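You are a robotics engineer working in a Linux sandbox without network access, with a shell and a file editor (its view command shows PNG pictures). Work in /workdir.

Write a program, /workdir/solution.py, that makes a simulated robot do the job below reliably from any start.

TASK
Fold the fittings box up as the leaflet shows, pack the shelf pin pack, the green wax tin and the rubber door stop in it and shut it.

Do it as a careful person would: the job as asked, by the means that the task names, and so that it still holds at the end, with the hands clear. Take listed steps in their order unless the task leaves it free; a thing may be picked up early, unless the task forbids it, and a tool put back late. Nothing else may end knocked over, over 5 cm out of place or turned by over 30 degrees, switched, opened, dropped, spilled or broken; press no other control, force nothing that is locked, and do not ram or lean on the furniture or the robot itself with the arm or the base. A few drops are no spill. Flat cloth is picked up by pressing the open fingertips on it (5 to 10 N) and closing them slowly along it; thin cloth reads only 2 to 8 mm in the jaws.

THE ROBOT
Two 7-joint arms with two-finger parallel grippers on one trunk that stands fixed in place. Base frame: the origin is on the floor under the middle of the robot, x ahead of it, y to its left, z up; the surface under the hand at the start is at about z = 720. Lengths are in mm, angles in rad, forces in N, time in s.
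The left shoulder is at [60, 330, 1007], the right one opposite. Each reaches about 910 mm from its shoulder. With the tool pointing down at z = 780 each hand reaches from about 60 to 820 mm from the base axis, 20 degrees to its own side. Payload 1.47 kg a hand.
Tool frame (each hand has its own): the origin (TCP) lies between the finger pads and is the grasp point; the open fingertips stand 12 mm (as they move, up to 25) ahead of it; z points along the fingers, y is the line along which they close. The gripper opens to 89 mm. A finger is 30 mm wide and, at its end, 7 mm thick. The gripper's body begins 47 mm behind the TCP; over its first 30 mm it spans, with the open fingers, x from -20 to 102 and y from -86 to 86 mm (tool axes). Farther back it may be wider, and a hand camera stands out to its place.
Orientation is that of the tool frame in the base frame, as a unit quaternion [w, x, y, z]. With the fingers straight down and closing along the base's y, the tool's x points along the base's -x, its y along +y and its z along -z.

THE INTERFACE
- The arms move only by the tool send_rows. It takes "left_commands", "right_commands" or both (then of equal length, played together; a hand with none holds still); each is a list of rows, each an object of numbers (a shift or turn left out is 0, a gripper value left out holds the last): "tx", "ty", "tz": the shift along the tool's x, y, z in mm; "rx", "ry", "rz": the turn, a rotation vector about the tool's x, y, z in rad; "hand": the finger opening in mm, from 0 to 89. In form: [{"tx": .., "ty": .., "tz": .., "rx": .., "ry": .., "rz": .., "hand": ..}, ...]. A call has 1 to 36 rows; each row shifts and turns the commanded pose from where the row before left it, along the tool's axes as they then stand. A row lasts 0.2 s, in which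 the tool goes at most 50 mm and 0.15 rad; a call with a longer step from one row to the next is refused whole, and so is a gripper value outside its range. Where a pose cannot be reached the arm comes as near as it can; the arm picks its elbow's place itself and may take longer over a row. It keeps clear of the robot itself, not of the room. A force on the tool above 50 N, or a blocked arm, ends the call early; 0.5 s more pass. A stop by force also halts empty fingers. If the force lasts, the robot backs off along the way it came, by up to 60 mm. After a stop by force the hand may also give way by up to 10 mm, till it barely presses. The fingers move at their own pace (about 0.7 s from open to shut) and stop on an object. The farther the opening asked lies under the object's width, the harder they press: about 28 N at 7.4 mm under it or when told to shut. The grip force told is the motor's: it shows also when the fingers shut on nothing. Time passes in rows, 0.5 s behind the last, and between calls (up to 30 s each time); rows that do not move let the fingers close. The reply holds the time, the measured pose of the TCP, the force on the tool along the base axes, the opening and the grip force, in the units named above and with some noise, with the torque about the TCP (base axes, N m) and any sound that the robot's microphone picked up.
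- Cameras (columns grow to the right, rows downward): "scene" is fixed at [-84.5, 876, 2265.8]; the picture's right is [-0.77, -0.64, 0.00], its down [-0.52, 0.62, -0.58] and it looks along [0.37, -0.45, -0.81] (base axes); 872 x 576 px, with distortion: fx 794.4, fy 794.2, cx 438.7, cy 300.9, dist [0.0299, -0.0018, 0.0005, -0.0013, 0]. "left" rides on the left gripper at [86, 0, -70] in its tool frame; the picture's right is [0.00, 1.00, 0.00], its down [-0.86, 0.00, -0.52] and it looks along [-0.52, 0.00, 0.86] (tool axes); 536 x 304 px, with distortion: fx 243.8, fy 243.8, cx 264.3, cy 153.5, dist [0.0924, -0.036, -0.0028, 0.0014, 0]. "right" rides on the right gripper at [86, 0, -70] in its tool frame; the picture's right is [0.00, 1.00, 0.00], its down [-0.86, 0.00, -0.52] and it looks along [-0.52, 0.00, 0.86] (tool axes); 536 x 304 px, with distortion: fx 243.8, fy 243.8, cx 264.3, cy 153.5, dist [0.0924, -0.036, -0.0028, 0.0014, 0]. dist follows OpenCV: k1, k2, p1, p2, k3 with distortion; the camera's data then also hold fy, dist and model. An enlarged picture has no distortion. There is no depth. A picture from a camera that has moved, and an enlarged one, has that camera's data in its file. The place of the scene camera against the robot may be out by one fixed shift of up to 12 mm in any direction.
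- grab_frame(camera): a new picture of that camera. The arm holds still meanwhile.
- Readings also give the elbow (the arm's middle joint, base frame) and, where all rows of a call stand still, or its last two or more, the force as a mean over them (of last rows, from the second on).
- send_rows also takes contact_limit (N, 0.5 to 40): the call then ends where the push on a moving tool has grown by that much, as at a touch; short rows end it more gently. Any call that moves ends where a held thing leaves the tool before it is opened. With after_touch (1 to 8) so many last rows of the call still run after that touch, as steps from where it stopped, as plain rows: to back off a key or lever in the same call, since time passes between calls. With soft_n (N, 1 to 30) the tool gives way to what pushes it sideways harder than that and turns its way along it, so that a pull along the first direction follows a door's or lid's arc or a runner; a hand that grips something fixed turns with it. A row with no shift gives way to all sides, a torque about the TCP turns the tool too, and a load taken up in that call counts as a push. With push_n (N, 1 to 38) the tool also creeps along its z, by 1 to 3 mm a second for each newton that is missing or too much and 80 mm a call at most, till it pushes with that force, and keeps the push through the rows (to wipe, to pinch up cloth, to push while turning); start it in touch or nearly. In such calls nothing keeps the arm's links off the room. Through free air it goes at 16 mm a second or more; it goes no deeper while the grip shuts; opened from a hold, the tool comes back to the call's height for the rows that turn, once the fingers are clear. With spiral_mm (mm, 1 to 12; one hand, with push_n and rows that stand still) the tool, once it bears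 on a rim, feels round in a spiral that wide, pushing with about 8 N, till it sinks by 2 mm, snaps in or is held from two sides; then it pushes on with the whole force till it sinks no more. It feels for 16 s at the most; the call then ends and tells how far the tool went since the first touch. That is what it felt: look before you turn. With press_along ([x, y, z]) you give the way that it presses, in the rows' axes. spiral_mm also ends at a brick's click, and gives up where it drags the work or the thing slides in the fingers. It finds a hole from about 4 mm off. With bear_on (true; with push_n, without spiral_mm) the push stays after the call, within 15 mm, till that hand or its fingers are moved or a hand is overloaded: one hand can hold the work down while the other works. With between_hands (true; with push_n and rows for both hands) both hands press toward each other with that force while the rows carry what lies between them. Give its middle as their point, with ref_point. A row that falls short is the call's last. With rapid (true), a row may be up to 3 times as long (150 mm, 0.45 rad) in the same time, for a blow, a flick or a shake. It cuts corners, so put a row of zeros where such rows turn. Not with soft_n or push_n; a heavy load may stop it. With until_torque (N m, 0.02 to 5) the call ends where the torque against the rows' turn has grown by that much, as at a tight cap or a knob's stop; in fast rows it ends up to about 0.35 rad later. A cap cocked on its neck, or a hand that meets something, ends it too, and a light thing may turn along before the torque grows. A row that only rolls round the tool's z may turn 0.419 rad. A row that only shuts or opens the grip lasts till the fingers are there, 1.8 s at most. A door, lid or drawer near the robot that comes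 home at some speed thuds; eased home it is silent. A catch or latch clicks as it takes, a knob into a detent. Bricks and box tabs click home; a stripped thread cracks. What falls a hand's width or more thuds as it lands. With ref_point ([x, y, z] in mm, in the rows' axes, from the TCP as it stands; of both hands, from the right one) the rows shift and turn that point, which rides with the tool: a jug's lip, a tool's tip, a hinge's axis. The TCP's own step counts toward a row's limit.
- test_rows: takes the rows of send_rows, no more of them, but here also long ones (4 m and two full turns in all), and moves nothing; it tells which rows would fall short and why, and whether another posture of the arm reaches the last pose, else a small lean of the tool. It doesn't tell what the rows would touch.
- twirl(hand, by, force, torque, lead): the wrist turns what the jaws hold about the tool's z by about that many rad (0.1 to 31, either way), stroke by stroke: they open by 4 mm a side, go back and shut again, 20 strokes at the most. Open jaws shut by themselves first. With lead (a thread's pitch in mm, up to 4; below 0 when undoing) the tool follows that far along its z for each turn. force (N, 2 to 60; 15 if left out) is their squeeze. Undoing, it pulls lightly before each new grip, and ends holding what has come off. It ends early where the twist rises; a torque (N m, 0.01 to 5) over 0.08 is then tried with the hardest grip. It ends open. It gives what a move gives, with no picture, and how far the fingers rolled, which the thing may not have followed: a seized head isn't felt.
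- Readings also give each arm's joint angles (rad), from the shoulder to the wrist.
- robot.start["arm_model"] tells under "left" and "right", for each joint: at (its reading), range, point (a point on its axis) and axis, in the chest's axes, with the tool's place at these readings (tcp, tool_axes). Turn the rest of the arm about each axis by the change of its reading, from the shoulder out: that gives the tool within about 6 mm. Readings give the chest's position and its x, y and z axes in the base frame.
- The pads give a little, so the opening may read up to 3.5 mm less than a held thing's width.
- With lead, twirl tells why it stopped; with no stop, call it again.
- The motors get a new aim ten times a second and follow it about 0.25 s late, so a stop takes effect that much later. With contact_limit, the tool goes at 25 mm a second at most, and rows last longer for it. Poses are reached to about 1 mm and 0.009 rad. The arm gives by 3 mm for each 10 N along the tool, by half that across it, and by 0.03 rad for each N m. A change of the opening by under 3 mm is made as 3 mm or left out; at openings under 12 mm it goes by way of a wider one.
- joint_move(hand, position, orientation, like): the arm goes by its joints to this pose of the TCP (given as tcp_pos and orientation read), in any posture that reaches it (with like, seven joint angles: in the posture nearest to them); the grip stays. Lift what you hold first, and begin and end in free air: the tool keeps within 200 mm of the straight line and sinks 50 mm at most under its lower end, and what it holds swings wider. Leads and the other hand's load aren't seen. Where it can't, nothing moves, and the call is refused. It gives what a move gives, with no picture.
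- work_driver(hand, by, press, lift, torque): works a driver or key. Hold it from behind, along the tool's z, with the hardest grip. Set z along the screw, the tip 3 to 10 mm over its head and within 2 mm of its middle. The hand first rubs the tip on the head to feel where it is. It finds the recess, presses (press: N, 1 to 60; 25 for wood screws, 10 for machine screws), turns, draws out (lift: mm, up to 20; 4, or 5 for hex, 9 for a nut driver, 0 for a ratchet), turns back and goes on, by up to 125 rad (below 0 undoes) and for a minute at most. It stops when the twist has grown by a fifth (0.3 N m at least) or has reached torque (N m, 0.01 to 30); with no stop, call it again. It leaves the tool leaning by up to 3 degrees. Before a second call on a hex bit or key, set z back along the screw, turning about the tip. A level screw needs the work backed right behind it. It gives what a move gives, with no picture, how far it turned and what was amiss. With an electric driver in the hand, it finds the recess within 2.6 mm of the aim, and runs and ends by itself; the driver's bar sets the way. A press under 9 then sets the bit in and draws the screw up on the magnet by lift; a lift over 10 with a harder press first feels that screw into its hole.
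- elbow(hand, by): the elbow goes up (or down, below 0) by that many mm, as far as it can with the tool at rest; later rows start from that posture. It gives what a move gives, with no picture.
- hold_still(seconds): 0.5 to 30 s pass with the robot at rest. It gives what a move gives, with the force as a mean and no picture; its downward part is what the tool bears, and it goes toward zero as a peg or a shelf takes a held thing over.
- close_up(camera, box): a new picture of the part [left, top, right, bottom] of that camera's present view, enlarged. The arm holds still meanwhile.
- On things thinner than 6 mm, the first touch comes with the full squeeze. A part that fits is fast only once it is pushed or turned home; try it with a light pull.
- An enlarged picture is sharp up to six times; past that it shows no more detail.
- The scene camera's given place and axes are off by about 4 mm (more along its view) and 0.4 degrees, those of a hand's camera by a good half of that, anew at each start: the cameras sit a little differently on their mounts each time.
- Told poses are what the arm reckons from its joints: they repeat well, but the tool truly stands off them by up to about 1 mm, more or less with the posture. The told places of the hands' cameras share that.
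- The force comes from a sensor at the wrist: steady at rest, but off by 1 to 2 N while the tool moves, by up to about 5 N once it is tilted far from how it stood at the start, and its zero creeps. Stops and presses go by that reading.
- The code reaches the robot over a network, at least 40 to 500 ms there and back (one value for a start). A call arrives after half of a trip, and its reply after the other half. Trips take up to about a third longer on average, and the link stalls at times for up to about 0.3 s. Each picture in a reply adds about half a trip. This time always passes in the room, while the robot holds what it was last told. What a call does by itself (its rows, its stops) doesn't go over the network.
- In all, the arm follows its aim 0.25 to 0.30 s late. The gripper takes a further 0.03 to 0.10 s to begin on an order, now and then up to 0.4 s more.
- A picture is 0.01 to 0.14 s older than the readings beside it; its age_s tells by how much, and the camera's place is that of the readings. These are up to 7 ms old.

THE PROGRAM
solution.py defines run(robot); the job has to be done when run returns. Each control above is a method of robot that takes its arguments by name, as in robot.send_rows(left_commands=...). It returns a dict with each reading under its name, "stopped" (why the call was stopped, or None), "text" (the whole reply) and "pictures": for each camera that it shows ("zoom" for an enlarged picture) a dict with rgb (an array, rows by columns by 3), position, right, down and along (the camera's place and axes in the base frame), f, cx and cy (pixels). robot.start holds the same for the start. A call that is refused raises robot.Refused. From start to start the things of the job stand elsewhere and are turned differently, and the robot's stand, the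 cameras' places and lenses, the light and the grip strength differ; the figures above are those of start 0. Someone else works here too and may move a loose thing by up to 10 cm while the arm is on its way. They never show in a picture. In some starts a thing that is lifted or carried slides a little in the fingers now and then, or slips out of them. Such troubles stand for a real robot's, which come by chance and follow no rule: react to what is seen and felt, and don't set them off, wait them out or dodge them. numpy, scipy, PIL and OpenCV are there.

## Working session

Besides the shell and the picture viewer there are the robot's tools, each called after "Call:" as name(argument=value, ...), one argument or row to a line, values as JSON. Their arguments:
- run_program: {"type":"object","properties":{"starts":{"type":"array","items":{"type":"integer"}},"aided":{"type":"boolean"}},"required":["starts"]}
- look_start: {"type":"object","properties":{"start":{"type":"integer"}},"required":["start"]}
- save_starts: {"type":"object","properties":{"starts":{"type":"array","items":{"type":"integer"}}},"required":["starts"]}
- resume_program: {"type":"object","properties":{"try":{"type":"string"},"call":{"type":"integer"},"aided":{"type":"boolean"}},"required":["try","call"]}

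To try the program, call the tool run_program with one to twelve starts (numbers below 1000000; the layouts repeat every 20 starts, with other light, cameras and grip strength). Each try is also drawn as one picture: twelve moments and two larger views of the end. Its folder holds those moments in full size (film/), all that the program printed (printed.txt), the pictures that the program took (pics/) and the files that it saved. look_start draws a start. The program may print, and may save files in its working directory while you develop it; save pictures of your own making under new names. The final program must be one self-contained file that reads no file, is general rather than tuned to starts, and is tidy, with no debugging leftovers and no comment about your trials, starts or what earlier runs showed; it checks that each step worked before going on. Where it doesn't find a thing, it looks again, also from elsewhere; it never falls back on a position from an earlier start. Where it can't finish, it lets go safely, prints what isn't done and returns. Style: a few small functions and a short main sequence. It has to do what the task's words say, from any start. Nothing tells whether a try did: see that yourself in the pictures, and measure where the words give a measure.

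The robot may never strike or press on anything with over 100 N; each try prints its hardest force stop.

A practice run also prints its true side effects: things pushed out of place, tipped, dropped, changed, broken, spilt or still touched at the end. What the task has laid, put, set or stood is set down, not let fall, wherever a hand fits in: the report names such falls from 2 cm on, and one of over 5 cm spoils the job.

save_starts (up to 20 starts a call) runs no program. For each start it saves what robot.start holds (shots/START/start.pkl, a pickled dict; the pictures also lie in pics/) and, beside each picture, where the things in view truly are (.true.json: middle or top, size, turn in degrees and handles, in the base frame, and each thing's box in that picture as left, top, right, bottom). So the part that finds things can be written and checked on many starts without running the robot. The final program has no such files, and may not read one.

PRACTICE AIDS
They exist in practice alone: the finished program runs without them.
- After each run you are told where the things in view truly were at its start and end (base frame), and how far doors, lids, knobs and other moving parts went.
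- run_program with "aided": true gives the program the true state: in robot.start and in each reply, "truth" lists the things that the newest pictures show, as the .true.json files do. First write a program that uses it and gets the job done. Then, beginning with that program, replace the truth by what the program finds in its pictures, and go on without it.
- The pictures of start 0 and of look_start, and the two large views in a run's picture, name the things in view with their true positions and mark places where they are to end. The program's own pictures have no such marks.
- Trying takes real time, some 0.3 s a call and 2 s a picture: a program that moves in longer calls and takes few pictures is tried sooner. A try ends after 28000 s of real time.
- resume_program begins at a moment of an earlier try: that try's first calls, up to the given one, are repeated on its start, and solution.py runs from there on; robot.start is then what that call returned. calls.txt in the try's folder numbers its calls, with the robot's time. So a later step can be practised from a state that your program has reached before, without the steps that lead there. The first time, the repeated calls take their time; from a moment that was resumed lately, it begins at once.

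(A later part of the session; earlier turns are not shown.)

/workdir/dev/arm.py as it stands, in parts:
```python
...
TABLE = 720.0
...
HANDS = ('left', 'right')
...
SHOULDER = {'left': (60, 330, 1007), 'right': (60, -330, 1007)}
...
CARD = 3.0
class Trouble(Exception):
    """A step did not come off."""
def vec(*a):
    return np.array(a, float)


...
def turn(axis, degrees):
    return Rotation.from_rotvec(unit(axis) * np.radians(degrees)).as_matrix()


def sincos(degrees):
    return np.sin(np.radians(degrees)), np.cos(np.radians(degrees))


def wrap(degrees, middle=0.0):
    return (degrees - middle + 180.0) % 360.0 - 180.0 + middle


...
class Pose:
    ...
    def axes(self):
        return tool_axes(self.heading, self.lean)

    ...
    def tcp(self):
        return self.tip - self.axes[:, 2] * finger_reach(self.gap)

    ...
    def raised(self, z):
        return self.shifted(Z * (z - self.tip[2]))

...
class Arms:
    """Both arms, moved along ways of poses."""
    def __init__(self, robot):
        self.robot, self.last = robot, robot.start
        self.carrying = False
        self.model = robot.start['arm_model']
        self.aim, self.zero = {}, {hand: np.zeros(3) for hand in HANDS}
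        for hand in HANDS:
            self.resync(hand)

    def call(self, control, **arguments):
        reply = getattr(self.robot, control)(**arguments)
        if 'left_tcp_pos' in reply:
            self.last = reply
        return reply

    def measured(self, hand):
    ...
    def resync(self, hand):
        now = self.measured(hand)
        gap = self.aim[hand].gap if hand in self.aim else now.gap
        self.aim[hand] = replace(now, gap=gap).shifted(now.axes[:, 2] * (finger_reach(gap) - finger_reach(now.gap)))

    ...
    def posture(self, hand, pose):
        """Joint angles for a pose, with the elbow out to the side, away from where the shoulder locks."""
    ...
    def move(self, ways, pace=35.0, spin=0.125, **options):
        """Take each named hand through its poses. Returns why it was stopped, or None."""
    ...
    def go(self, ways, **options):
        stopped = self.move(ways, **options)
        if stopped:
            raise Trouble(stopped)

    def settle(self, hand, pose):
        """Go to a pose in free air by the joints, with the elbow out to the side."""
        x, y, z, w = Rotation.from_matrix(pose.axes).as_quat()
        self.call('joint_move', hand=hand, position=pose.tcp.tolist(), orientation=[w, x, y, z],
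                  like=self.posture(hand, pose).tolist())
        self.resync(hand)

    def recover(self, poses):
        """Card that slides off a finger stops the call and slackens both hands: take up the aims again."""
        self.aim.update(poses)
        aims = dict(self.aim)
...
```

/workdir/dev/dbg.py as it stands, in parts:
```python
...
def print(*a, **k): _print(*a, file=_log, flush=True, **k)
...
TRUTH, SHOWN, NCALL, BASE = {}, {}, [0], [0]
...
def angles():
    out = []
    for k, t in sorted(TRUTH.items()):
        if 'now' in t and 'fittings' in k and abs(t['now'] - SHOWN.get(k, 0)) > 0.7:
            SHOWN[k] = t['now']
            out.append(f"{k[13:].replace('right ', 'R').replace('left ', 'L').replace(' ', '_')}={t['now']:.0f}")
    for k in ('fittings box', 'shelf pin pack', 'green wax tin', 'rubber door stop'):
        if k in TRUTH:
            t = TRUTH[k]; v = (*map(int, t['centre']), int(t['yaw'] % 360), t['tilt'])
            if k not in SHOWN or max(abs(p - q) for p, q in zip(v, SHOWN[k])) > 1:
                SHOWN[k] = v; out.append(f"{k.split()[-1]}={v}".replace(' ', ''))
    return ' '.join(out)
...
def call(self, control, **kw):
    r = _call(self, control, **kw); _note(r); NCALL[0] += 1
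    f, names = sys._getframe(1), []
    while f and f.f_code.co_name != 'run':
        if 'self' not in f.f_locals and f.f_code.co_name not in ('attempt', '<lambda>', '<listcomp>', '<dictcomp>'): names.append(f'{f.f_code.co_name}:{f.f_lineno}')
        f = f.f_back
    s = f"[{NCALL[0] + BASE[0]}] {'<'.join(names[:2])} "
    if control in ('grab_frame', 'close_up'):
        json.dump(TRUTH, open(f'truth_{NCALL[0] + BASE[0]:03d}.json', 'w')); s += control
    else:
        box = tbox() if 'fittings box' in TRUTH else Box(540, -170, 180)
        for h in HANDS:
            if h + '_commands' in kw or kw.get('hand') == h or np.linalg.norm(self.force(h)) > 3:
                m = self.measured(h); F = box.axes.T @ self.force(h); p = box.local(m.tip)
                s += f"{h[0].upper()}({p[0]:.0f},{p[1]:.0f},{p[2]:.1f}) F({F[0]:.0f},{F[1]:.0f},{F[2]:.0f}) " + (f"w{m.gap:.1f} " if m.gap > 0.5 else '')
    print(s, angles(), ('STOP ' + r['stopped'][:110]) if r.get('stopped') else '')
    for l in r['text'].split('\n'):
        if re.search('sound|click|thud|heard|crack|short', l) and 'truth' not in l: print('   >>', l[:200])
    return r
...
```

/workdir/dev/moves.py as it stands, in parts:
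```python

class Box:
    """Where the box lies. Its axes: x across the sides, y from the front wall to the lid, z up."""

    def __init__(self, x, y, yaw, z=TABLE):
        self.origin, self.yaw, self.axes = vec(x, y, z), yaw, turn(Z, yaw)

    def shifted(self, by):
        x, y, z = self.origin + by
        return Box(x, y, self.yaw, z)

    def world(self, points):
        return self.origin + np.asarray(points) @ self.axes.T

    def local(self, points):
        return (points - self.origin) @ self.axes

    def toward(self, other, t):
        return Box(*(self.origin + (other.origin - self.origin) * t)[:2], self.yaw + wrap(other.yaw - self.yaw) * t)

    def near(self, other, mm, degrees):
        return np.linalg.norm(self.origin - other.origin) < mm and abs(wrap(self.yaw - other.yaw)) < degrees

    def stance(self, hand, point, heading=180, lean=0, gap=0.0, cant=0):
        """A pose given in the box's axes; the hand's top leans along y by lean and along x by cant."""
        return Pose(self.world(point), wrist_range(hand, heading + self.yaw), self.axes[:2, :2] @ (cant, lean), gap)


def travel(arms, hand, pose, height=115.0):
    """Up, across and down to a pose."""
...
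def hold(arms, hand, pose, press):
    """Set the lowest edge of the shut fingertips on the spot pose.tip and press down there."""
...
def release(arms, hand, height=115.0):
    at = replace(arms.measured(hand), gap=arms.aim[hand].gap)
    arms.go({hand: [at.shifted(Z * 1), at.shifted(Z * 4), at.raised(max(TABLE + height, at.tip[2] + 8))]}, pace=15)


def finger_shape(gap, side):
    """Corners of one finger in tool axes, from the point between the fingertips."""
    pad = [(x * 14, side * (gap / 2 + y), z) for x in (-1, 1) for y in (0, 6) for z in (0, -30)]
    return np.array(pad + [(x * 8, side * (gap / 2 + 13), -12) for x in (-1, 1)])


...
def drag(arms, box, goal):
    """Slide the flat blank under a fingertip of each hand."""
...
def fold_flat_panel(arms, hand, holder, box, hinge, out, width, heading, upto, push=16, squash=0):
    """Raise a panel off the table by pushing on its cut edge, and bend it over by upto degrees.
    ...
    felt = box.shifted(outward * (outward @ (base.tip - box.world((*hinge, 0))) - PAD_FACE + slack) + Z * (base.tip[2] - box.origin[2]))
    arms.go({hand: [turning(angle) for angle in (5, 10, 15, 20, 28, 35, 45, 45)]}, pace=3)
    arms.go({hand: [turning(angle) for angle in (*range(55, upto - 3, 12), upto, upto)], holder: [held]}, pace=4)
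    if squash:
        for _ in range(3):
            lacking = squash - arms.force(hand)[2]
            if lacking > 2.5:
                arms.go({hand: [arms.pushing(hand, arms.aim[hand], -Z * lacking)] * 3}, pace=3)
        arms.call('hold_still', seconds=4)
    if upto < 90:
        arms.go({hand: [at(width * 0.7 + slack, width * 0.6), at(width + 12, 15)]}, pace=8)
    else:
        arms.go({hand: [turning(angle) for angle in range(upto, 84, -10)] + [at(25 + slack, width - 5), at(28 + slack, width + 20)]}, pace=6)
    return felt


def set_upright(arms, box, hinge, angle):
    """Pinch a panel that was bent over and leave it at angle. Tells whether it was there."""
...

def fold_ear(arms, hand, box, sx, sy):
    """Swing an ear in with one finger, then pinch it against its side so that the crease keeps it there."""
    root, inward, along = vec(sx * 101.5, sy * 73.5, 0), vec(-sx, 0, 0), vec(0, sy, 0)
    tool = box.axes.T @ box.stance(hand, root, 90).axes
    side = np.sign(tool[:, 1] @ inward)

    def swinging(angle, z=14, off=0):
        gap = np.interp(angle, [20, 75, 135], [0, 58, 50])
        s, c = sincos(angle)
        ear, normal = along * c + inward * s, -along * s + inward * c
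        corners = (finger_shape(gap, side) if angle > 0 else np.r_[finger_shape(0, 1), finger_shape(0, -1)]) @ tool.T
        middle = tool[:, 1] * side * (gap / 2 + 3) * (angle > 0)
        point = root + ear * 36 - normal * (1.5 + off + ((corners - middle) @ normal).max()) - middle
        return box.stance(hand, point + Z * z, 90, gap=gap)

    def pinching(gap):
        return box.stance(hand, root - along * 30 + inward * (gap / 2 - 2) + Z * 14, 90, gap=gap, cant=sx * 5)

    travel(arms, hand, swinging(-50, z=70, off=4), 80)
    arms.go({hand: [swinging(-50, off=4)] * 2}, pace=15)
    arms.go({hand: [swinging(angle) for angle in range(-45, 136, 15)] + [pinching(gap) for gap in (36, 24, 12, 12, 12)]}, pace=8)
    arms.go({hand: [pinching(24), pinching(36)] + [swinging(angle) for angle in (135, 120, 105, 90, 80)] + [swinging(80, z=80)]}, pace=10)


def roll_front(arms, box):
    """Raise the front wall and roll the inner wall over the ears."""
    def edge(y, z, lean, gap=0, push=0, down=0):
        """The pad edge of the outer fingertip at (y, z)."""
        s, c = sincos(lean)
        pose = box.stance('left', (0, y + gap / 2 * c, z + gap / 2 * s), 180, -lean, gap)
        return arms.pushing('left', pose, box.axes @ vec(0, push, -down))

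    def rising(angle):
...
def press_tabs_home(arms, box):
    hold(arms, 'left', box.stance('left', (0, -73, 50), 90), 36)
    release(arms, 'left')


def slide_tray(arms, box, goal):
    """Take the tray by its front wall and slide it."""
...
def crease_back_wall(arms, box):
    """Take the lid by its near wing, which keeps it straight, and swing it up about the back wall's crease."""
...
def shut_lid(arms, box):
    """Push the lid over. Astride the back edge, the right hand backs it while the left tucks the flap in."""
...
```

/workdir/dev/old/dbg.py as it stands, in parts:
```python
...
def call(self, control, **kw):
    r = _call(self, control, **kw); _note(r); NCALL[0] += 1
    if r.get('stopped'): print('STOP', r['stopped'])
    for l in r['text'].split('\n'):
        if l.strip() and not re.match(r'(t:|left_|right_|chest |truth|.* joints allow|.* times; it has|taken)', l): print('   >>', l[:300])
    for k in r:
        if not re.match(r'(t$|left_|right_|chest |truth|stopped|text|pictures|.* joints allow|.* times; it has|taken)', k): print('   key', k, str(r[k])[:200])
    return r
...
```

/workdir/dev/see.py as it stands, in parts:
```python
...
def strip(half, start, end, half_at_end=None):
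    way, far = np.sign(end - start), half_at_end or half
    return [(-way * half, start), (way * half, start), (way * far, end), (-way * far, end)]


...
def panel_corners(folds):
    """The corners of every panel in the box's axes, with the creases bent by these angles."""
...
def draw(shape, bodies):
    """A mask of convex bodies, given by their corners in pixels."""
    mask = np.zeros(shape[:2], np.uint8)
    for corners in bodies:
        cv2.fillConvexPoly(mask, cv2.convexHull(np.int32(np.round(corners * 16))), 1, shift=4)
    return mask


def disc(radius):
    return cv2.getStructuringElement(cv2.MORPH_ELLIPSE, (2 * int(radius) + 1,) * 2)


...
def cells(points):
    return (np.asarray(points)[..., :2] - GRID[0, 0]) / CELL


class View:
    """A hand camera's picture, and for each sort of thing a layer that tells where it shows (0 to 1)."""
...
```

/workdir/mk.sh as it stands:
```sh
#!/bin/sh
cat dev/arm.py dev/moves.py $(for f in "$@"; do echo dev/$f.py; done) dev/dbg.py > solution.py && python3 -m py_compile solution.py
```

View /workdir/view/s.png

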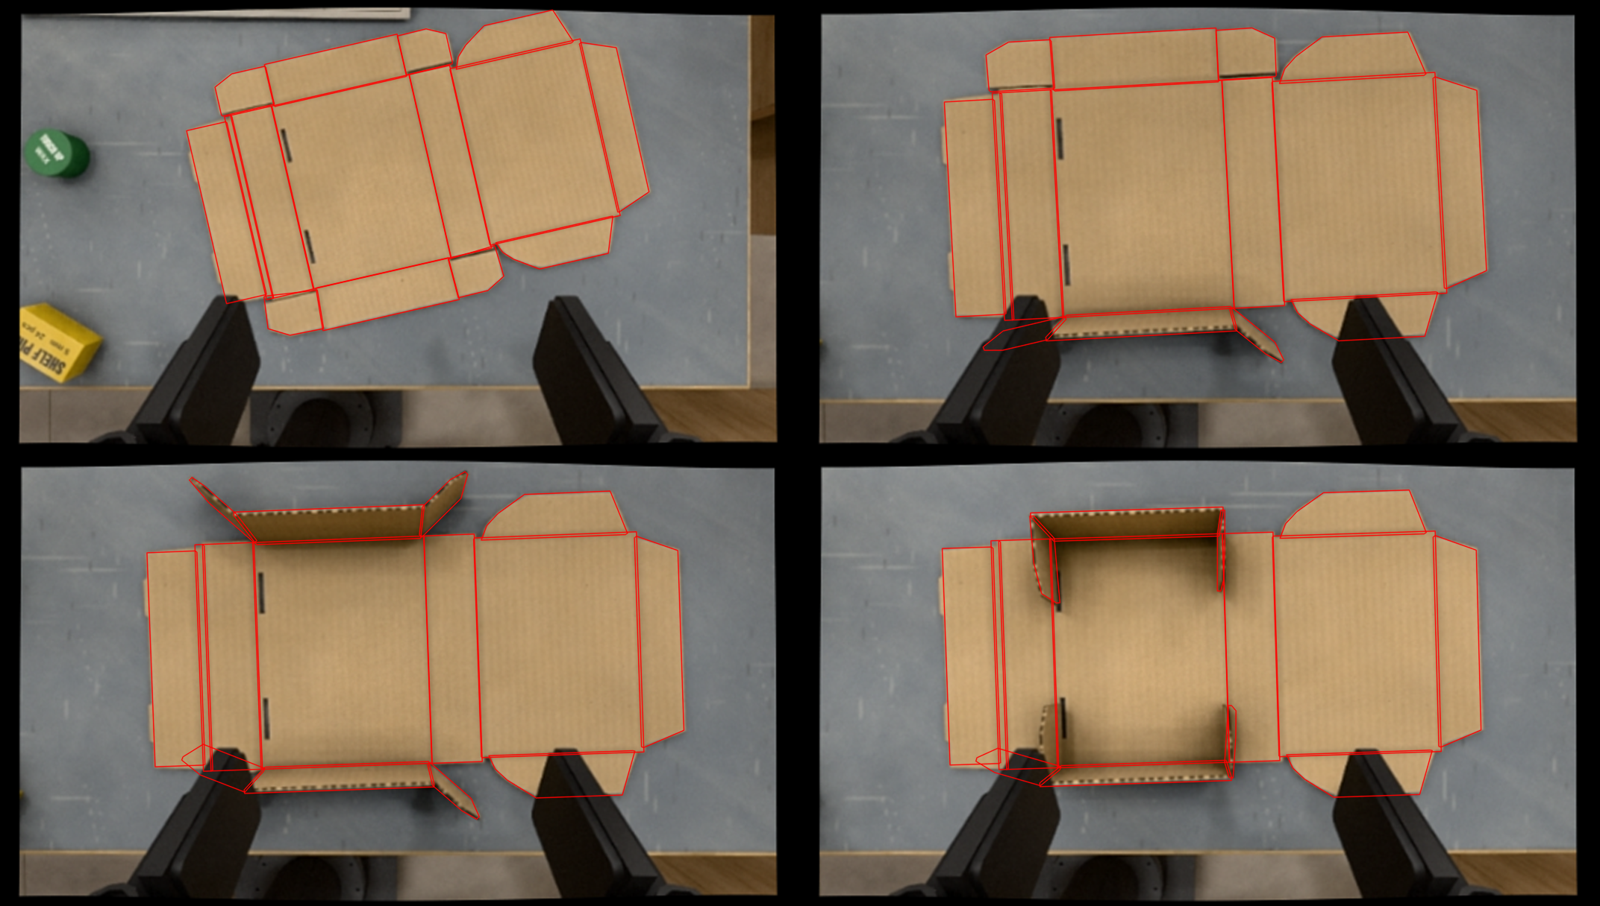

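```bash
cd /workdir && python3 - <<'EOF'
import re
s=open('dev/moves.py').read()
a=s.index('def fold_ear'); b=s.index('def roll_front')
s=s[:a]+'''def fold_ear(arms, box, sx, sy):
    """Swing an ear in with one finger, then pinch it against its side so that the crease keeps it there.

    The side is kept leaning out, which lifts the ear's tip clear of the slots and creases under it."""
    cant = sx * (90 - SIDE_ANGLE)
    root, inward, along = vec(sx * 101.5, sy * 73.5, 0), vec(-sx, 0, 0), vec(0, sy, 0)
    tool = box.axes.T @ box.stance('right', root, 90).axes
    side = np.sign(tool[:, 1] @ inward)

    def at(offset, gap):
        return box.stance('right', root + turn(Y, cant) @ offset, 90, gap=gap, cant=cant)

    def swinging(angle, z=17, off=0):
        gap = np.interp(angle, [20, 75, 135], [0, 58, 50])
        s, c = sincos(angle)
        ear, normal = along * c + inward * s, -along * s + inward * c
        corners = (finger_shape(gap, side) if angle > 0 else np.r_[finger_shape(0, 1), finger_shape(0, -1)]) @ tool.T
        middle = tool[:, 1] * side * (gap / 2 + 3) * (angle > 0)
        return at(ear * 36 - normal * (1.5 + off + ((corners - middle) @ normal).max()) - middle + Z * z, gap)

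    def pinching(gap):
        return at(-along * 30 + inward * (gap / 2 - 2) + Z * 17, gap)

    travel(arms, 'right', swinging(-50, z=60, off=8), 80)
    arms.go({'right': [swinging(-50, off=8)] * 2}, pace=5, contact_limit=12)
    arms.go({'right': [swinging(angle) for angle in range(-45, 136, 15)] + [pinching(gap) for gap in (36, 24, 12, 12, 12)]}, pace=8)
    arms.go({'right': [pinching(24), pinching(36)] + [swinging(angle) for angle in (135, 120, 105, 90, 80)] + [swinging(80, z=80)]}, pace=10)


'''+s[b:]
s=s.replace("\n\nclass Box:","\nSIDE_ANGLE, WING_ANGLE = 83, 93\n\n\nclass Box:",1)
open('dev/moves.py','w').write(s)
s=open('dev/arm.py').read()
s=s.replace("""        self.call('joint_move', hand=hand, position=pose.tcp.tolist(), orientation=[w, x, y, z],
                  like=self.posture(hand, pose).tolist())
        self.resync(hand)
""","""        try:
            self.call('joint_move', hand=hand, position=pose.tcp.tolist(), orientation=[w, x, y, z],
                      like=self.posture(hand, pose).tolist())
        except self.robot.Refused:
            return
        self.resync(hand)
""").replace('''"""Go to a pose in free air by the joints, with the elbow out to the side."""''','''"""Go to a pose in free air by the joints, with the elbow out to the side, if there is such a way."""''')
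s=s.replace("""        self.carrying = False
""","""        self.carrying, self.clicks = False, 0
""",1).replace("""        if 'left_tcp_pos' in reply:""","""        self.clicks += ''.join(re.findall('heard:.*', reply['text'])).count('click')
        if 'left_tcp_pos' in reply:""",1)
open('dev/arm.py','w').write(s)
EOF
cat > dev/job.py <<'EOF'


@dataclass
class Item:
    name: str
    colour: str
    length: float
    width: float
    height: float
    spot: tuple     # its place in the box

    def outline(self):
        if self.length > self.width:
            return vec(*[(x * self.length / 2, y * self.width / 2, 0) for x in (-1, 1) for y in (-1, 1)])
        return vec(*[(*sincos(angle), 0) for angle in range(0, 360, 20)]) * self.width / 2


ITEMS = [Item('shelf pin pack', 'yellow', 75, 45, 26, (-42, 0)),
         Item('green wax tin', 'green', 49, 49, 24, (42, -26)),
         Item('rubber door stop', 'black', 41, 41, 30, (42, 32))]
TRAY_PLACE, LID_PLACE = Box(540, -170, 180), Box(530, -20, 180)
SEARCH = [(570, 130), (540, 20), (600, 230), (520, 200), (620, 40)]
GRIP_LEAN, GRIP_HEIGHT, SET_HEADING = 20.0, 13.0, -90.0


def look(arms, hand, camera, heading=0.0, lean=20.0):
    """A picture from a hand's camera at this place (x, y, height), with the fingers open and out of the way."""
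    pose = Pose(vec(0, 0, TABLE), heading, -lean * vec(*sincos(heading)[::-1]), 89.0)
    travel(arms, hand, pose.shifted(vec(*camera) + Z * TABLE - pose.tcp - pose.axes @ (86, 0, -70)))
    return View(arms.call('grab_frame', camera=hand)['pictures'][hand])


def stand_by(arms, hand):
    travel(arms, hand, Pose(vec(450, 200 if hand == 'left' else -420, TABLE + 200), 0.0, vec(0, 0), arms.aim[hand].gap))


def let_go(arms):
    """Open a hand that pinches something, and lift both."""
    for hand in HANDS:
        here = arms.measured(hand)
        if here.gap > arms.aim[hand].gap + 1.5:
            arms.move({hand: [replace(here, gap=min(89, here.gap + 15))] * 4})
        release(arms, hand, 150)


def spot_item(view, item, around=(570, 130), within=260):
    """The item's place and turn as a Box, or None."""
    plan = view.plan(item.colour, item.height * 0.6) * np.float32(np.linalg.norm(GRID - around[:2], axis=2) < within)
    score, x, y, yaw = match(plan, [item.outline()], range(0, 180, 3) if item.length > item.width else [0])
    return Box(x, y, yaw) if score > 0.5 else None


def find_item(arms, item):
    for x, y in SEARCH:
        view = look(arms, 'left', (x, y, 430))
        if place := spot_item(view, item):
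            return place, view
    raise Trouble(f'the {item.name} is nowhere to be seen')


def grip_pose(point, heading, gap, height=GRIP_HEIGHT):
    return Pose(vec(*point[:2], TABLE + height), heading, -GRIP_LEAN * vec(*sincos(heading)[::-1]), gap)


def grip_heading(item, place, view):
    """A heading within reach that puts the fingers across the item and clear of its neighbours."""
    outward = np.degrees(np.arctan2(*(place.origin - SHOULDER['left'])[1::-1]))
    if item.length > item.width:
        return wrap(2 * place.yaw, 2 * (outward - 30)) / 2
    taken = np.minimum(-view.plan('table', 15), -view.plan('card', 15)) > 0

    def crowding(heading):
        feet = [[(x, side * (item.width / 2 + y), 0) for x in (-24, 20) for y in (8, 30)] for side in (-1, 1)]
        return taken[draw(taken.shape, cells(Box(*place.origin[:2], heading).world(feet))) > 0].mean()

    far = np.linalg.norm((place.origin - SHOULDER['left'])[:2]) > 660
    return min(outward + (np.arange(-45, 46, 15) if far else np.arange(-120, 46, 15)),
               key=lambda heading: crowding(heading) + abs(heading - SET_HEADING) / 2000)


def pick_up(arms, item, place, view):
    """Close in on an item until two looks agree on where it is, and take it."""
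    for _ in range(4):
        heading, before = grip_heading(item, place, view), place
        travel(arms, 'left', grip_pose(place.origin, heading, 89, 110), 110)
        view = View(arms.call('grab_frame', camera='left')['pictures']['left'])
        place = spot_item(view, item, before.origin, 150)
        if not place:
            raise Trouble(f'the {item.name} is gone')
        if np.linalg.norm(place.origin - before.origin) < 15:
            break
    if item.length > item.width:
        heading = wrap(2 * place.yaw, 2 * heading) / 2
    arms.go({'left': [grip_pose(place.origin, heading, item.width + 20, 50)] * 3}, pace=20)
    arms.go({'left': [grip_pose(place.origin, heading, item.width + 20)] * 2}, pace=5, contact_limit=8)
    arms.go({'left': [grip_pose(place.origin, heading, item.width - 6)] * 5})
    if abs(arms.measured('left').gap - item.width + 1) > 3.5:
        raise Trouble(f'the fingers missed the {item.name}')


def set_down(arms, item, point, over):
    """Carry the held item to a point, with its bottom this high over the table, and lower it until it touches."""
    held, height = arms.aim['left'], GRIP_HEIGHT + over
    arms.carrying = True
    try:
        arms.go({'left': [held.raised(TABLE + height), grip_pose(point, SET_HEADING, held.gap, height),
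                          grip_pose(point, SET_HEADING, held.gap, GRIP_HEIGHT + 20)]}, pace=20)
        arms.move({'left': [grip_pose(point, SET_HEADING, held.gap, GRIP_HEIGHT - 6)]}, pace=4, contact_limit=4)
    finally:
        arms.carrying = False
    opened = replace(arms.aim['left'], gap=item.width + 14)
    arms.go({'left': [opened] * 4 + [opened.raised(TABLE + 110)]}, pace=20)


def work_area(box):
    """The part of the table that the blank, the tray and the fingers will sweep."""
    swept = [box.toward(TRAY_PLACE, t).world(corners) for t in np.linspace(0, 1, 8) for corners in panel_corners({})]
    swept += [place.world([(x, y, 0) for x in (-half, half) for y in (front, 100)])
              for place, half, front in ((TRAY_PLACE, 165, -140), (TRAY_PLACE, 20, -260), (LID_PLACE, 110, -85))]
    return cv2.dilate(draw(GRID.shape, map(cells, swept)), disc(8 / CELL)) > 0


def free_spot(view, area, near):
    free = (view.plan('table') > 0) & ~area
    room = cv2.distanceTransform(cv2.morphologyEx(np.uint8(free), cv2.MORPH_CLOSE, disc(2)), cv2.DIST_L2, 5) * CELL
    room *= (abs(GRID[..., 0] - 565) < 145) & (GRID[..., 1] > 0)
    best = np.unravel_index(np.argmax(np.minimum(room, 70) - 0.02 * np.linalg.norm(GRID - near[:2], axis=2)), room.shape)
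    if room[best] < 35:
        raise Trouble('there is no room to put things aside')
    return GRID[best]


class Job:
    def __init__(self, robot):
        self.arms, self.box = Arms(robot), TRAY_PLACE
        self.folds = {name: 0.0 for name in PANELS if name != 'base'}

    def inspect(self, expected=(), yaws=range(-45, 46, 5)):
        """Look at the box from above. Finds it anew, and measures the creases that are given with their expected angles."""
        stand_by(self.arms, 'left')
        for aside in ((0, 0), (0, 0), (30, -90), (-30, 90)):
            x, y = self.box.world((0, 50, 0))[:2] + aside
            self.view = look(self.arms, 'right', (np.clip(x, 520, 600), y, 430))
            box, folds, score = fit_box(self.view, self.box.yaw + vec(*yaws), {**self.folds, **dict(expected)}, list(expected))
            if score > 0.45:
                before, self.box, self.folds = self.box, box, folds
                if box.near(before, 60, 180):
                    return
        raise Trouble('the box is nowhere to be seen')

    def work(self, what, action, done, **expected):
        """Do a step, and do it again if a look afterwards shows that it did not come off."""
        for _ in range(4):
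            try:
                action()
            except Trouble as trouble:
                print(f'{what}: {trouble}')
                let_go(self.arms)
            if done():
                return
        raise Trouble(f'could not {what}')

    def bend(self, what, action, goals):
        def done():
            self.inspect({name: goal[1] for name, goal in goals.items()})
            return all(low <= self.folds[name] <= high for name, (low, _, high) in goals.items())
        self.work(what, lambda: action(self.arms, self.box), done)


def clear_table(job):
    arms, area = job.arms, work_area(job.box)
    view = look(arms, 'left', (*SEARCH[0], 430))
    for item in ITEMS:
        for _ in range(4):
            place = spot_item(view, item)
            if not place:
                place, view = find_item(arms, item)
            if not area[draw(area.shape, [cells(place.world(item.outline()))]) > 0].any():
                break
            try:
                spot = free_spot(view, area, place.origin)
                pick_up(arms, item, place, view)
                set_down(arms, item, spot, 40)
            except Trouble as trouble:
                print(trouble)
                let_go(arms)
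            view = look(arms, 'left', (*SEARCH[0], 430))
        else:
            raise Trouble(f'could not put the {item.name} aside')


def pack(job, item):
    arms = job.arms

    def action():
        stand_by(arms, 'right')
        pick_up(arms, item, *find_item(arms, item))
        set_down(arms, item, job.box.world((*item.spot, 0)), 58)

    def done():
        job.inspect()
        place = spot_item(job.view, item, job.box.origin)
        return place and (abs(job.box.local(place.origin)[:2]) < (80, 55)).all()

    job.work(f'pack the {item.name}', action, done)


def raise_side(arms, box, sx):
    hold(arms, 'left', box.stance('left', (-25 * sx, -55, CARD), 180, -25), 30)
    fold_flat_panel(arms, 'right', 'left', box, (101.5 * sx, 20), (sx, 0), 45.5, 90, 170, squash=25)
    set_upright(arms, box, (101.5 * sx, 20), SIDE_ANGLE)
    release(arms, 'left')


def fold_ears(arms, box, sx):
    hold(arms, 'left', box.stance('left', (0, -152, CARD), 180, -25), 30)
    for sy in (-1, 1):
        fold_ear(arms, box, sx, sy)
    release(arms, 'left')


def fold_front(arms, box):
    hold(arms, 'right', box.stance('right', (0, 45, CARD), 180, 25), 30)
    felt = fold_flat_panel(arms, 'left', 'right', box, (0, -121.5), (0, -1), 49.5, 180, 75)
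    roll_front(arms, felt)
    press_tabs_home(arms, felt)
    release(arms, 'right')


def raise_wing(arms, box, sx):
    hold(arms, 'left', box.stance('left', (-30 * sx, 140, CARD), 180, -25), 30)
    fold_flat_panel(arms, 'right', 'left', box, (97 * sx, 205), (sx, 0), 38, 90, 170, squash=10)
    set_upright(arms, box, (97 * sx, 205), WING_ANGLE)
    release(arms, 'left')


def fold_flap(arms, box):
    hold(arms, 'left', box.stance('left', (0, 135, CARD), 180, -25), 30)
    fold_flat_panel(arms, 'right', 'left', box, (0, 265), (0, 1), 36, 180, 105, push=18)
    release(arms, 'left')


def shut(arms, box):
    hold(arms, 'left', box.stance('left', (-40, -70.5, 48), 180, -30), 28)
    crease_back_wall(arms, box)
    shut_lid(arms, box)


def run(robot):
    job = Job(robot)
    arms = job.arms
    sides = (('near', 1), ('far', -1))
    job.inspect(yaws=range(-180, 180, 6))
    stand_by(arms, 'right')
    clear_table(job)
    job.inspect()
    if not job.box.near(TRAY_PLACE, 15, 4.5):
        job.work('slide the blank into reach', lambda: drag(arms, job.box, TRAY_PLACE), lambda: job.inspect() or job.box.near(TRAY_PLACE, 15, 4.5))
    for side, sx in sides:
        job.bend(f'raise the {side} side', lambda a, b: raise_side(a, b, sx),
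                 {f'{side} side': (70, 83, 100), f'{side} front ear': (-180, -45, 180), f'{side} back ear': (-180, -45, 180)})
    for side, sx in sides:
        job.bend(f'fold the {side} ears', lambda a, b: fold_ears(a, b, sx),
                 {f'{side} side': (70, 85, 100), f'{side} front ear': (30, 90, 180), f'{side} back ear': (30, 90, 180)})
    job.folds.update({name: 90 for name in job.folds if re.search('side|ear$|wall top|inner', name)})
    job.bend('fold the front', fold_front, {'front wall': (80, 90, 100)})
    print('clicks', arms.clicks)
    job.folds['front wall'] = 90
    slide_tray(arms, job.box, LID_PLACE)
    job.box = LID_PLACE
    job.inspect()
    for side, sx in sides:
        job.bend(f'raise the {side} wing', lambda a, b: raise_wing(a, b, sx), {f'{side} wing': (80, 93, 120)})
    job.bend('fold the flap', fold_flap, {'flap': (35, 60, 90)})
    for item in ITEMS:
        pack(job, item)
    shut(arms, job.box)
    stand_by(arms, 'left')
    arms.call('hold_still', seconds=5)
    look(arms, 'right', (530, -280, 220), -90, -15)
    look(arms, 'right', (530, -20, 430))
EOF
cat >> dev/dbg.py <<'EOF'
if 'fit_box' in globals():
    _fit, _spot, _match = fit_box, spot_item, match
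    def tname(n): return 'fittings box ' + n.replace('near', 'right').replace('far', 'left').replace('wing', 'lid wing').replace('flap', 'lid flap')
    def fit_box(view, yaws, folds, loose):
        box, f, s = _fit(view, yaws, folds, loose)
        t = TRUTH.get('fittings box')
        print(f"   fit {s:.2f}", (f"err {(box.origin[:2] - t['centre'][:2])} {wrap(box.yaw - t['yaw']):.1f}" if t else f'{box.origin[:2]} {box.yaw:.1f}'),
              ' '.join(f"{n.replace(' ', '_')}:{f[n]:.0f}/{TRUTH.get(tname(n), {}).get('now', -999):.0f}" for n in loose))
        return box, f, s
    LAST = [None]
    def match(*a, **k):
        LAST[0] = _match(*a, **k); return LAST[0]
    def spot_item(view, item, *a):
        r = _spot(view, item, *a); s, x, y, yaw = LAST[0]; t = TRUTH.get(item.name)
        print(f"   spot {item.name.split()[-1]} {s:.2f}", (f"err {vec(x, y) - t['centre'][:2]}" + (f" {wrap(2 * (yaw - t['yaw'])) / 2:.0f}" if item.length > item.width else '')) if t else (x, y, yaw))
        return r
EOF
cat > sm.py <<'EOF'
import sys,glob,re,os
ds=sorted(glob.glob('runs/*')); last=ds[-1].split('/')[1][:3]
pat=sys.argv[1] if len(sys.argv)>1 else last
for d in sorted(glob.glob(f'runs/{pat}*')):
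    print('#',d); cur={}; mx={}; out=[]
    for l in open(d+'/log.txt'):
        for k,v in re.findall(r'(\w+)=(\S+)',l):
            cur[k]=v
            try: mx[k]=max(mx.get(k,-999),float(v))
            except ValueError: pass
        if 'grab_frame' in l:
            out.append(re.match(r'\[\d+\]',l).group(0)+' '+' '.join(f"{k}={v}"+(f"^{mx[k]:.0f}" if k in mx and mx[k]>float(v)+3 else '') for k,v in cur.items())); cur={}; mx={}
        elif l.startswith('   '): out[-1]+=' |'+l.strip()
        elif not l.startswith('[') or ('STOP' in l and 'left the tool' not in l and 'as much as was asked' not in l): out.append(l.strip()[:200])
    print('\n'.join(out), cur or '')
    print(''.join(open(d+'/printed.txt').readlines()[-1:]))
EOF
./mk.sh see job && python3 -c "import solution" && rm -f log.txt
```

```text
(no output)
```

Call:
run_program(
  starts=[8,12],
  aided=true,
)

```text
start 8: the program crashed; ended at 620 s after 285 calls; force stops 3, the hardest at 51 N; side effects: none; picture: runs/061_start8/film.png
truly, at the start (base frame, mm): fittings box middle [563.0, -130.0, 722.0], turned -172.0 degrees; shelf pin pack middle [653.0, 256.0, 733.0], turned 158.0 degrees; fittings box inside top [564.0, -132.0, 723.0], turned -172.0 degrees; green wax tin middle [443.0, 236.0, 732.0], turned -152.0 degrees; rubber door stop middle [737.0, 77.0, 735.0], turned -144.0 degrees; fittings box right side middle [441.0, -148.0, 722.0], turned to -0.0 degrees (shut 90.0, open 0.0); fittings box right back ear middle [455.0, -245.0, 722.0], turned to 0.0 degrees (shut 90.0, open 0.0); fittings box right front ear middle [426.0, -47.0, 722.0], turned to -0.0 degrees (shut 90.0, open 0.0); fittings box back wall middle [578.0, -228.0, 722.0], turned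 to -0.1 degrees (shut 90.0, open 0.0); fittings box front wall middle [549.0, -32.0, 722.0], turned to -0.0 degrees (shut 90.0, open 0.0); fittings box wall top middle [546.0, -6.0, 722.0], turned to 0.0 degrees (shut 90.0, open 0.0); fittings box right lid wing middle [479.0, -341.0, 721.0], turned to 0.0 degrees (shut 90.0, open 0.0); fittings box inner wall middle [542.0, 19.0, 722.0], turned to 0.0 degrees (shut 90.0, open 0.0); fittings box lid middle [591.0, -321.0, 721.0], turned to 0.1 degrees (shut 90.0, open 0.0); fittings box left side middle [686.0, -112.0, 722.0], turned to -0.0 degrees (shut 90.0, open 0.0); watch cushion middle [433.0, 420.0, 737.0], turned -90.0 degrees
truly, at the end (base frame, mm): fittings box middle [580.0, -264.0, 722.0], turned 174.0 degrees; shelf pin pack middle [653.0, 256.0, 733.0], turned 158.0 degrees; fittings box inside top [580.0, -265.0, 723.0], turned 174.0 degrees; green wax tin middle [443.0, 236.0, 732.0], turned -152.0 degrees; rubber door stop middle [737.0, 77.0, 735.0], turned -144.0 degrees; watch cushion middle [433.0, 420.0, 737.0], turned -90.0 degrees; watch cushion middle [513.0, 420.0, 737.0], turned -90.0 degrees; fittings box right back ear middle [495.0, -327.0, 745.0], turned to 90.5 degrees (shut 90.0, open 0.0); fittings box inner wall middle [589.0, -180.0, 776.0], turned to 57.9 degrees (shut 90.0, open 0.0); fittings box right side middle [478.0, -252.0, 744.0], turned to 87.7 degrees (shut 90.0, open 0.0); fittings box right front ear middle [515.0, -183.0, 745.0], turned to 90.4 degrees (shut 90.0, open 0.0); watch cushion middle [593.0, 420.0, 737.0], turned -90.0 degrees; fittings box wall top middle [592.0, -161.0, 761.0], turned to 37.5 degrees (shut 90.0, open 0.0); fittings box left back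 ear middle [648.0, -345.0, 745.0], turned to 89.6 degrees (shut 90.0, open 0.0); fittings box back wall middle [569.0, -362.0, 722.0], turned to 0.1 degrees (shut 90.0, open 0.0); fittings box front wall middle [590.0, -174.0, 740.0], turned to 53.6 degrees (shut 90.0, open 0.0)
truly, parts that move: fittings box right side turns from 90 (shut) to 0 (open) degrees: -0 at the start, -0 to 161.1 on the way, 87.7 at the end; fittings box right back ear turns from 90 (shut) to 0 (open) degrees: 0 at the start, -78.9 to 172 on the way, 90.5 at the end; fittings box right front ear turns from 90 (shut) to 0 (open) degrees: -0 at the start, -78.9 to 172 on the way, 90.4 at the end; fittings box back wall turns from 90 (shut) to 0 (open) degrees: -0.1 at the start, -0.4 to 12.9 on the way, 0.1 at the end; fittings box front wall turns from 90 (shut) to 0 (open) degrees: -0 at the start, -1 to 92.6 on the way, 53.6 at the end; fittings box wall top turns from 90 (shut) to 0 (open) degrees: 0 at the start, -0.2 to 65.6 on the way, 37.5 at the end; fittings box right lid wing turns from 90 (shut) to 0 (open) degrees: 0 at the start, 0 to 0.1 on the way, 0 at the end; fittings box inner wall turns from 90 (shut) to 0 (open) degrees: 0 at the start, 0 to 118.7 on the way, 57.9 at the end
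Traceback (most recent call last):
  File "solution.py", line 922, in run
    job.bend('fold the front', fold_front, {'front wall': (80, 90, 100)})
    ~~~~~~~~^^^^^^^^^^^^^^^^^^^^^^^^^^^^^^^^^^^^^^^^^^^^^^^^^^^^^^^^^^^^^
  File "solution.py", line 823, in bend
    self.work(what, lambda: action(self.arms, self.box), done)
    ~~~~~~~~~^^^^^^^^^^^^^^^^^^^^^^^^^^^^^^^^^^^^^^^^^^^^^^^^^
  File "solution.py", line 817, in work
    raise Trouble(f'could not {what}')
<run_path>.Trouble: could not fold the front

start 12: the program crashed; ended at 805 s after 335 calls; force stops 2, the hardest at 52 N; side effects: none; picture: runs/061_start12/film.png
truly, at the start (base frame, mm): fittings box middle [550.0, -233.0, 721.0], turned 177.0 degrees; shelf pin pack middle [697.0, 147.0, 733.0], turned -16.0 degrees; fittings box inside top [550.0, -235.0, 723.0], turned 177.0 degrees; green wax tin middle [442.0, 46.0, 732.0], turned -117.0 degrees; rubber door stop middle [620.0, 56.0, 735.0], turned 173.0 degrees; fittings box right side middle [426.0, -227.0, 721.0], turned to 0.0 degrees (shut 90.0, open 0.0); watch cushion middle [433.0, 220.0, 737.0], turned -90.0 degrees; fittings box right front ear middle [432.0, -125.0, 721.0], turned to -0.0 degrees (shut 90.0, open 0.0); watch cushion middle [513.0, 220.0, 737.0], turned -90.0 degrees; fittings box right back ear middle [421.0, -325.0, 721.0], turned to 0.0 degrees (shut 90.0, open 0.0); fittings box front wall middle [555.0, -134.0, 721.0], turned to -0.0 degrees (shut 90.0, open 0.0); watch cushion middle [593.0, 220.0, 737.0], turned -90.0 degrees; fittings box wall top middle [557.0, -108.0, 721.0], turned to -0.0 degrees (shut 90.0, open 0.0); short divider middle [565.0, 290.0, 753.0], turned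 0.0 degrees; fittings box inner wall middle [558.0, -83.0, 721.0], turned to 0.0 degrees (shut 90.0, open 0.0); fittings box back wall middle [545.0, -333.0, 721.0], turned to -0.0 degrees (shut 90.0, open 0.0)
truly, at the end (base frame, mm): fittings box middle [557.0, -175.0, 722.0], turned 176.0 degrees; shelf pin pack middle [697.0, 147.0, 733.0], turned -16.0 degrees; fittings box inside top [557.0, -177.0, 723.0], turned 176.0 degrees; green wax tin middle [459.0, 139.0, 732.0], turned -111.0 degrees; rubber door stop middle [605.0, 145.0, 735.0], turned 169.0 degrees; watch cushion middle [433.0, 220.0, 737.0], turned -90.0 degrees; watch cushion middle [513.0, 220.0, 737.0], turned -90.0 degrees; short divider middle [565.0, 290.0, 753.0], turned 0.0 degrees; watch cushion middle [593.0, 220.0, 737.0], turned -90.0 degrees; short divider middle [565.0, 320.0, 753.0], turned 0.0 degrees; short divider middle [565.0, 350.0, 753.0], turned 0.0 degrees; long divider middle [565.0, 380.0, 753.0], turned 0.0 degrees; ring pad middle [673.0, 220.0, 735.0], turned -90.0 degrees; long divider middle [565.0, 410.0, 753.0], turned 0.0 degrees; fittings box right back ear middle [476.0, -242.0, 743.0], turned to 91.4 degrees (shut 90.0, open 0.0); fittings box right side middle [456.0, -168.0, 744.0], turned to 92.0 degrees (shut 90.0, open 0.0)
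truly, parts that move: fittings box right side turns from 90 (shut) to 0 (open) degrees: 0 at the start, 0 to 161.1 on the way, 92 at the end; fittings box right front ear turns from 90 (shut) to 0 (open) degrees: -0 at the start, -78.9 to 167.9 on the way, 88.8 at the end; fittings box right back ear turns from 90 (shut) to 0 (open) degrees: 0 at the start, -78.9 to 171.6 on the way, 91.4 at the end; fittings box front wall turns from 90 (shut) to 0 (open) degrees: -0 at the start, -0.1 to 91.8 on the way, 42.4 at the end; fittings box wall top turns from 90 (shut) to 0 (open) degrees: -0 at the start, -0.1 to 69.9 on the way, 39.7 at the end; fittings box inner wall turns from 90 (shut) to 0 (open) degrees: 0 at the start, 0 to 112.2 on the way, 57.6 at the end; fittings box back wall turns from 90 (shut) to 0 (open) degrees: -0 at the start, -0.1 to 0.1 on the way, 0 at the end; fittings box right lid wing turns from 90 (shut) to 0 (open) degrees: 0 at the start, 0 to 0.1 on the way, 0.1 at the end
Traceback (most recent call last):
  File "solution.py", line 922, in run
    job.bend('fold the front', fold_front, {'front wall': (80, 90, 100)})
    ~~~~~~~~^^^^^^^^^^^^^^^^^^^^^^^^^^^^^^^^^^^^^^^^^^^^^^^^^^^^^^^^^^^^^
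  File "solution.py", line 823, in bend
    self.work(what, lambda: action(self.arms, self.box), done)
    ~~~~~~~~~^^^^^^^^^^^^^^^^^^^^^^^^^^^^^^^^^^^^^^^^^^^^^^^^^
  File "solution.py", line 817, in work
    raise Trouble(f'could not {what}')
<run_path>.Trouble: could not fold the front
```

```bash
cd /workdir && python3 sm.py
```

```text
# runs/061_start12
[5] box=(550,-233,721,177,0) pack=(697,147,733,344,0) tin=(442,46,732,243,0) stop=(620,56,735,173,0) |fit 0.81 err [1.4 7.6] -0.3
[10]  |spot pack 0.41 err [-99. 191.] 16
[13]  |spot pack 0.40 err [-99. 191.] 16
[16]  |spot pack 0.33 err [-103.  201.] 16
[19]  |spot pack 0.80 err [3. 1.] -2 |spot tin 0.67 err [8. 4.]
[22]  |spot tin 0.79 err [ 0. -2.]
[32] tin=(459,139,732,249,0) |spot tin 0.85 err [3. 1.] |spot stop 0.87 err [4. 0.]
[35]  |spot stop 0.88 err [-2. -6.]
[45] stop=(605,145,735,169,0) |spot stop 0.86 err [3. 1.]
[50]  |fit 0.87 err [0.4 7. ] 0.0
[67] box=(542,-186,722,180,0) |fit 0.87 err [0.  6.6] 0.2
[96] Rside=83^160 Rback_ear=-44 Rfront_ear=-40 box=(547,-185,721,181,0) |fit 0.84 err [-1.  7.] -0.1 near_side:82/83 near_front_ear:-40/-40 near_back_ear:-43/-44
[127] box=(545,-186,721,180,0) Lside=83^161 Lback_ear=-44^-27 Lfront_ear=-44^-27 |fit 0.85 err [0.4 7. ] 0.0 far_side:84/83 far_front_ear:-45/-44 far_back_ear:-44/-44
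[151] Rfront_ear=89^168 Rside=83 Rback_ear=92^172 |fit 0.82 err [0.4 7. ] 0.0 near_side:84/83 near_front_ear:99/89 near_back_ear:88/92
[174] Lfront_ear=91^166 Lback_ear=91^172 Lside=82 |fit 0.83 err [0.  7.4] 0.0 far_side:83/82 far_front_ear:105/91 far_back_ear:90/91
[214] inner_wall=64^112 wall_top=45^69 front_wall=52^91 Rfront_ear=89^103 Lfront_ear=91^103 Lside=90 Rside=90 |fit 0.69 err [0.  8.6] 0.7 front_wall:56/52
[241] roll_front:441<fold_front:881 L(0,-45,34.4) F(0,1,3) w27.9 R(0,36,4.4) F(1,1,3)  front_wall=71 Lfront_ear=100 Lside=92 Rfront_ear=89 Rside=92 wall_top=54 STOP stopped in row 12 (left hand): the 
fold the front: stopped in row 12 (left hand): the force on the tool passed its limit at 52 N (the readings are from after the stop) (hand on the other arm); the commanded pose is now the measured one
[248] front_wall=53^92 wall_top=46^57 inner_wall=64^68 Lfront_ear=89^116 Rfront_ear=89^116 box=(548,-197,721,178,0) Lside=92 Rside=92 |fit 0.70 err [-0.6  9. ] -0.2 front_wall:56/53
[284] roll_front:443<fold_front:881 L(7,-38,6.8) F(1,-1,4) w29.1 R(1,44,4.7) F(-0,2,2)  front_wall=90 inner_wall=108 wall_top=70 box=(551,-194,722,176,0) STOP stopped in row 2 (right hand): the force 
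fold the front: stopped in row 2 (right hand): the force on the tool passed its limit at 50 N (the readings are from after the stop); the commanded pose is now the measured one
[292] front_wall=53^92 Lfront_ear=90^117 inner_wall=64^108 wall_top=46^70 Lside=92 Rfront_ear=89^117 Rside=92 box=(553,-168,721,178,0) |fit 0.71 err [0.  8.6] -0.1 front_wall:56/53
fold the front: the left hand found nothing to press on
[334] front_wall=42^92 inner_wall=58^81 wall_top=40^55 Lfront_ear=89^118 Lside=92 Rfront_ear=89^118 Rside=92 box=(557,-175,721,176,0) |fit 0.70 err [0.  8.6] -0.2 front_wall:43/42 
<run_path>.Trouble: could not fold the front

# runs/061_start8
[5] box=(563,-130,722,188,0) pack=(653,256,733,158,0) tin=(443,236,732,208,0) stop=(737,77,735,216,0) |fit 0.76 err [ 1. -1.] 0.7
[10]  |spot pack 0.42 err [-11.   0.] -56
[13]  |spot pack 0.41 err [-13.   0.] -56
[16]  |spot pack 0.65 err [-1.  0.] -17 |spot tin 0.80 err [-1.  2.] |spot stop 0.26 err [-385.  147.]
[19]  |spot stop 0.22 err [-387.   73.]
[22]  |spot stop 0.27 err [-383.  143.]
[25]  |spot stop 0.27 err [-3. -3.]
[28]  |spot stop 0.27 err [-385.  115.]
[31]  |spot stop 0.82 err [ 1. -3.]
[36]  |fit 0.88 err [ 0.4 -1. ] 0.7
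[53] box=(546,-164,722,181,0) |fit 0.89 err [0. 0.] 0.4
[82] Rside=83^161 Rback_ear=-44 Rfront_ear=-42 box=(548,-164,721,182,0) |fit 0.80 err [-1. -1.] 0.6 near_side:82/83 near_front_ear:-40/-42 near_back_ear:-43/-44
[112] Lside=83^161 box=(546,-164,721,181,0) Lback_ear=-44^-27 Lfront_ear=-43^-27 |fit 0.82 err [-0.6 -0.4] 1.0 far_side:84/83 far_front_ear:-44/-43 far_back_ear:-43/-44
[136] Rfront_ear=90^172 Rside=77^82 box=(553,-168,722,184,0) Lback_ear=-43 Rback_ear=91^172 |fit 0.71 err [-0.2 -1. ] 0.3 near_side:77/77 near_front_ear:93/90 near_back_ear:93/91
[159] front_wall=-1 Lfront_ear=90^169 Lside=82 Lback_ear=90^171 |fit 0.77 err [-0.4  0. ] 0.3 far_side:83/82 far_front_ear:97/90 far_back_ear:93/90
[199] front_wall=51^91 inner_wall=67^119 wall_top=38^66 Lfront_ear=90^104 Lside=90 Rfront_ear=90^104 Rside=90 |fit 0.62 err [-1.   0.6] 0.2 front_wall:48/51
[221] roll_front:436<fold_front:881 L(2,-83,45.9) F(-0,-3,2) R(-0,34,4.6) F(1,2,5)  back_wall=0 front_wall=91 inner_wall=54 Lfront_ear=105 Rfront_ear=105 wall_top=39 box=(561,-197,721,182,0) STOP stop
fold the front: stopped in row 18 (left hand): the force on the tool passed its limit at 51 N (the readings are from after the stop); the commanded pose is now the measured one
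[228] front_wall=54^92 back_wall=0^6 inner_wall=55^63 Lfront_ear=90^156 Lside=89 Rfront_ear=90^156 Rside=90 wall_top=38^52 box=(561,-197,721,182,0) |fit 0.55 err [ 0.  -0.8] 0.2 front_wall:49/54
[250] roll_front:436<fold_front:881 L(1,-102,45.1) F(2,-2,3) R(1,16,4.7) F(1,1,3)  back_wall=0 front_wall=67 inner_wall=57 Lfront_ear=98 Rfront_ear=98 wall_top=39 box=(569,-243,721,180,0) STOP stopped
fold the front: stopped in row 8 (right hand): the force on the tool passed its limit at 50 N (the readings are from after the stop); the commanded pose is now the measured one
[257] front_wall=54^93 inner_wall=58 back_wall=0^7 Lfront_ear=90^157 Lside=89 Rfront_ear=90^157 Rside=89 box=(569,-243,721,180,0) wall_top=38^56 |fit 0.54 err [ 0.  -7.8] 0.2 front_wall:30/54
[278] roll_front:435<fold_front:881 L(2,-76,63.0) F(-0,-2,-1) R(-0,51,8.9) F(2,3,4)  front_wall=91 Lfront_ear=104 Rfront_ear=104 box=(579,-265,739,174,13) STOP stopped in row 5 (left hand): the force 
fold the front: stopped in row 5 (left hand): the force on the tool passed its limit at 50 N (the readings are from after the stop); the commanded pose is now the measured one
[285] front_wall=54^93 back_wall=0^13 Lfront_ear=90^155 Lside=88 Rfront_ear=90^155 Rside=88 box=(580,-264,722,174,0) |fit 0.53 err [-0.4 -4.4] 0.3 front_wall:36/54 
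<run_path>.Trouble: could not fold the front
```

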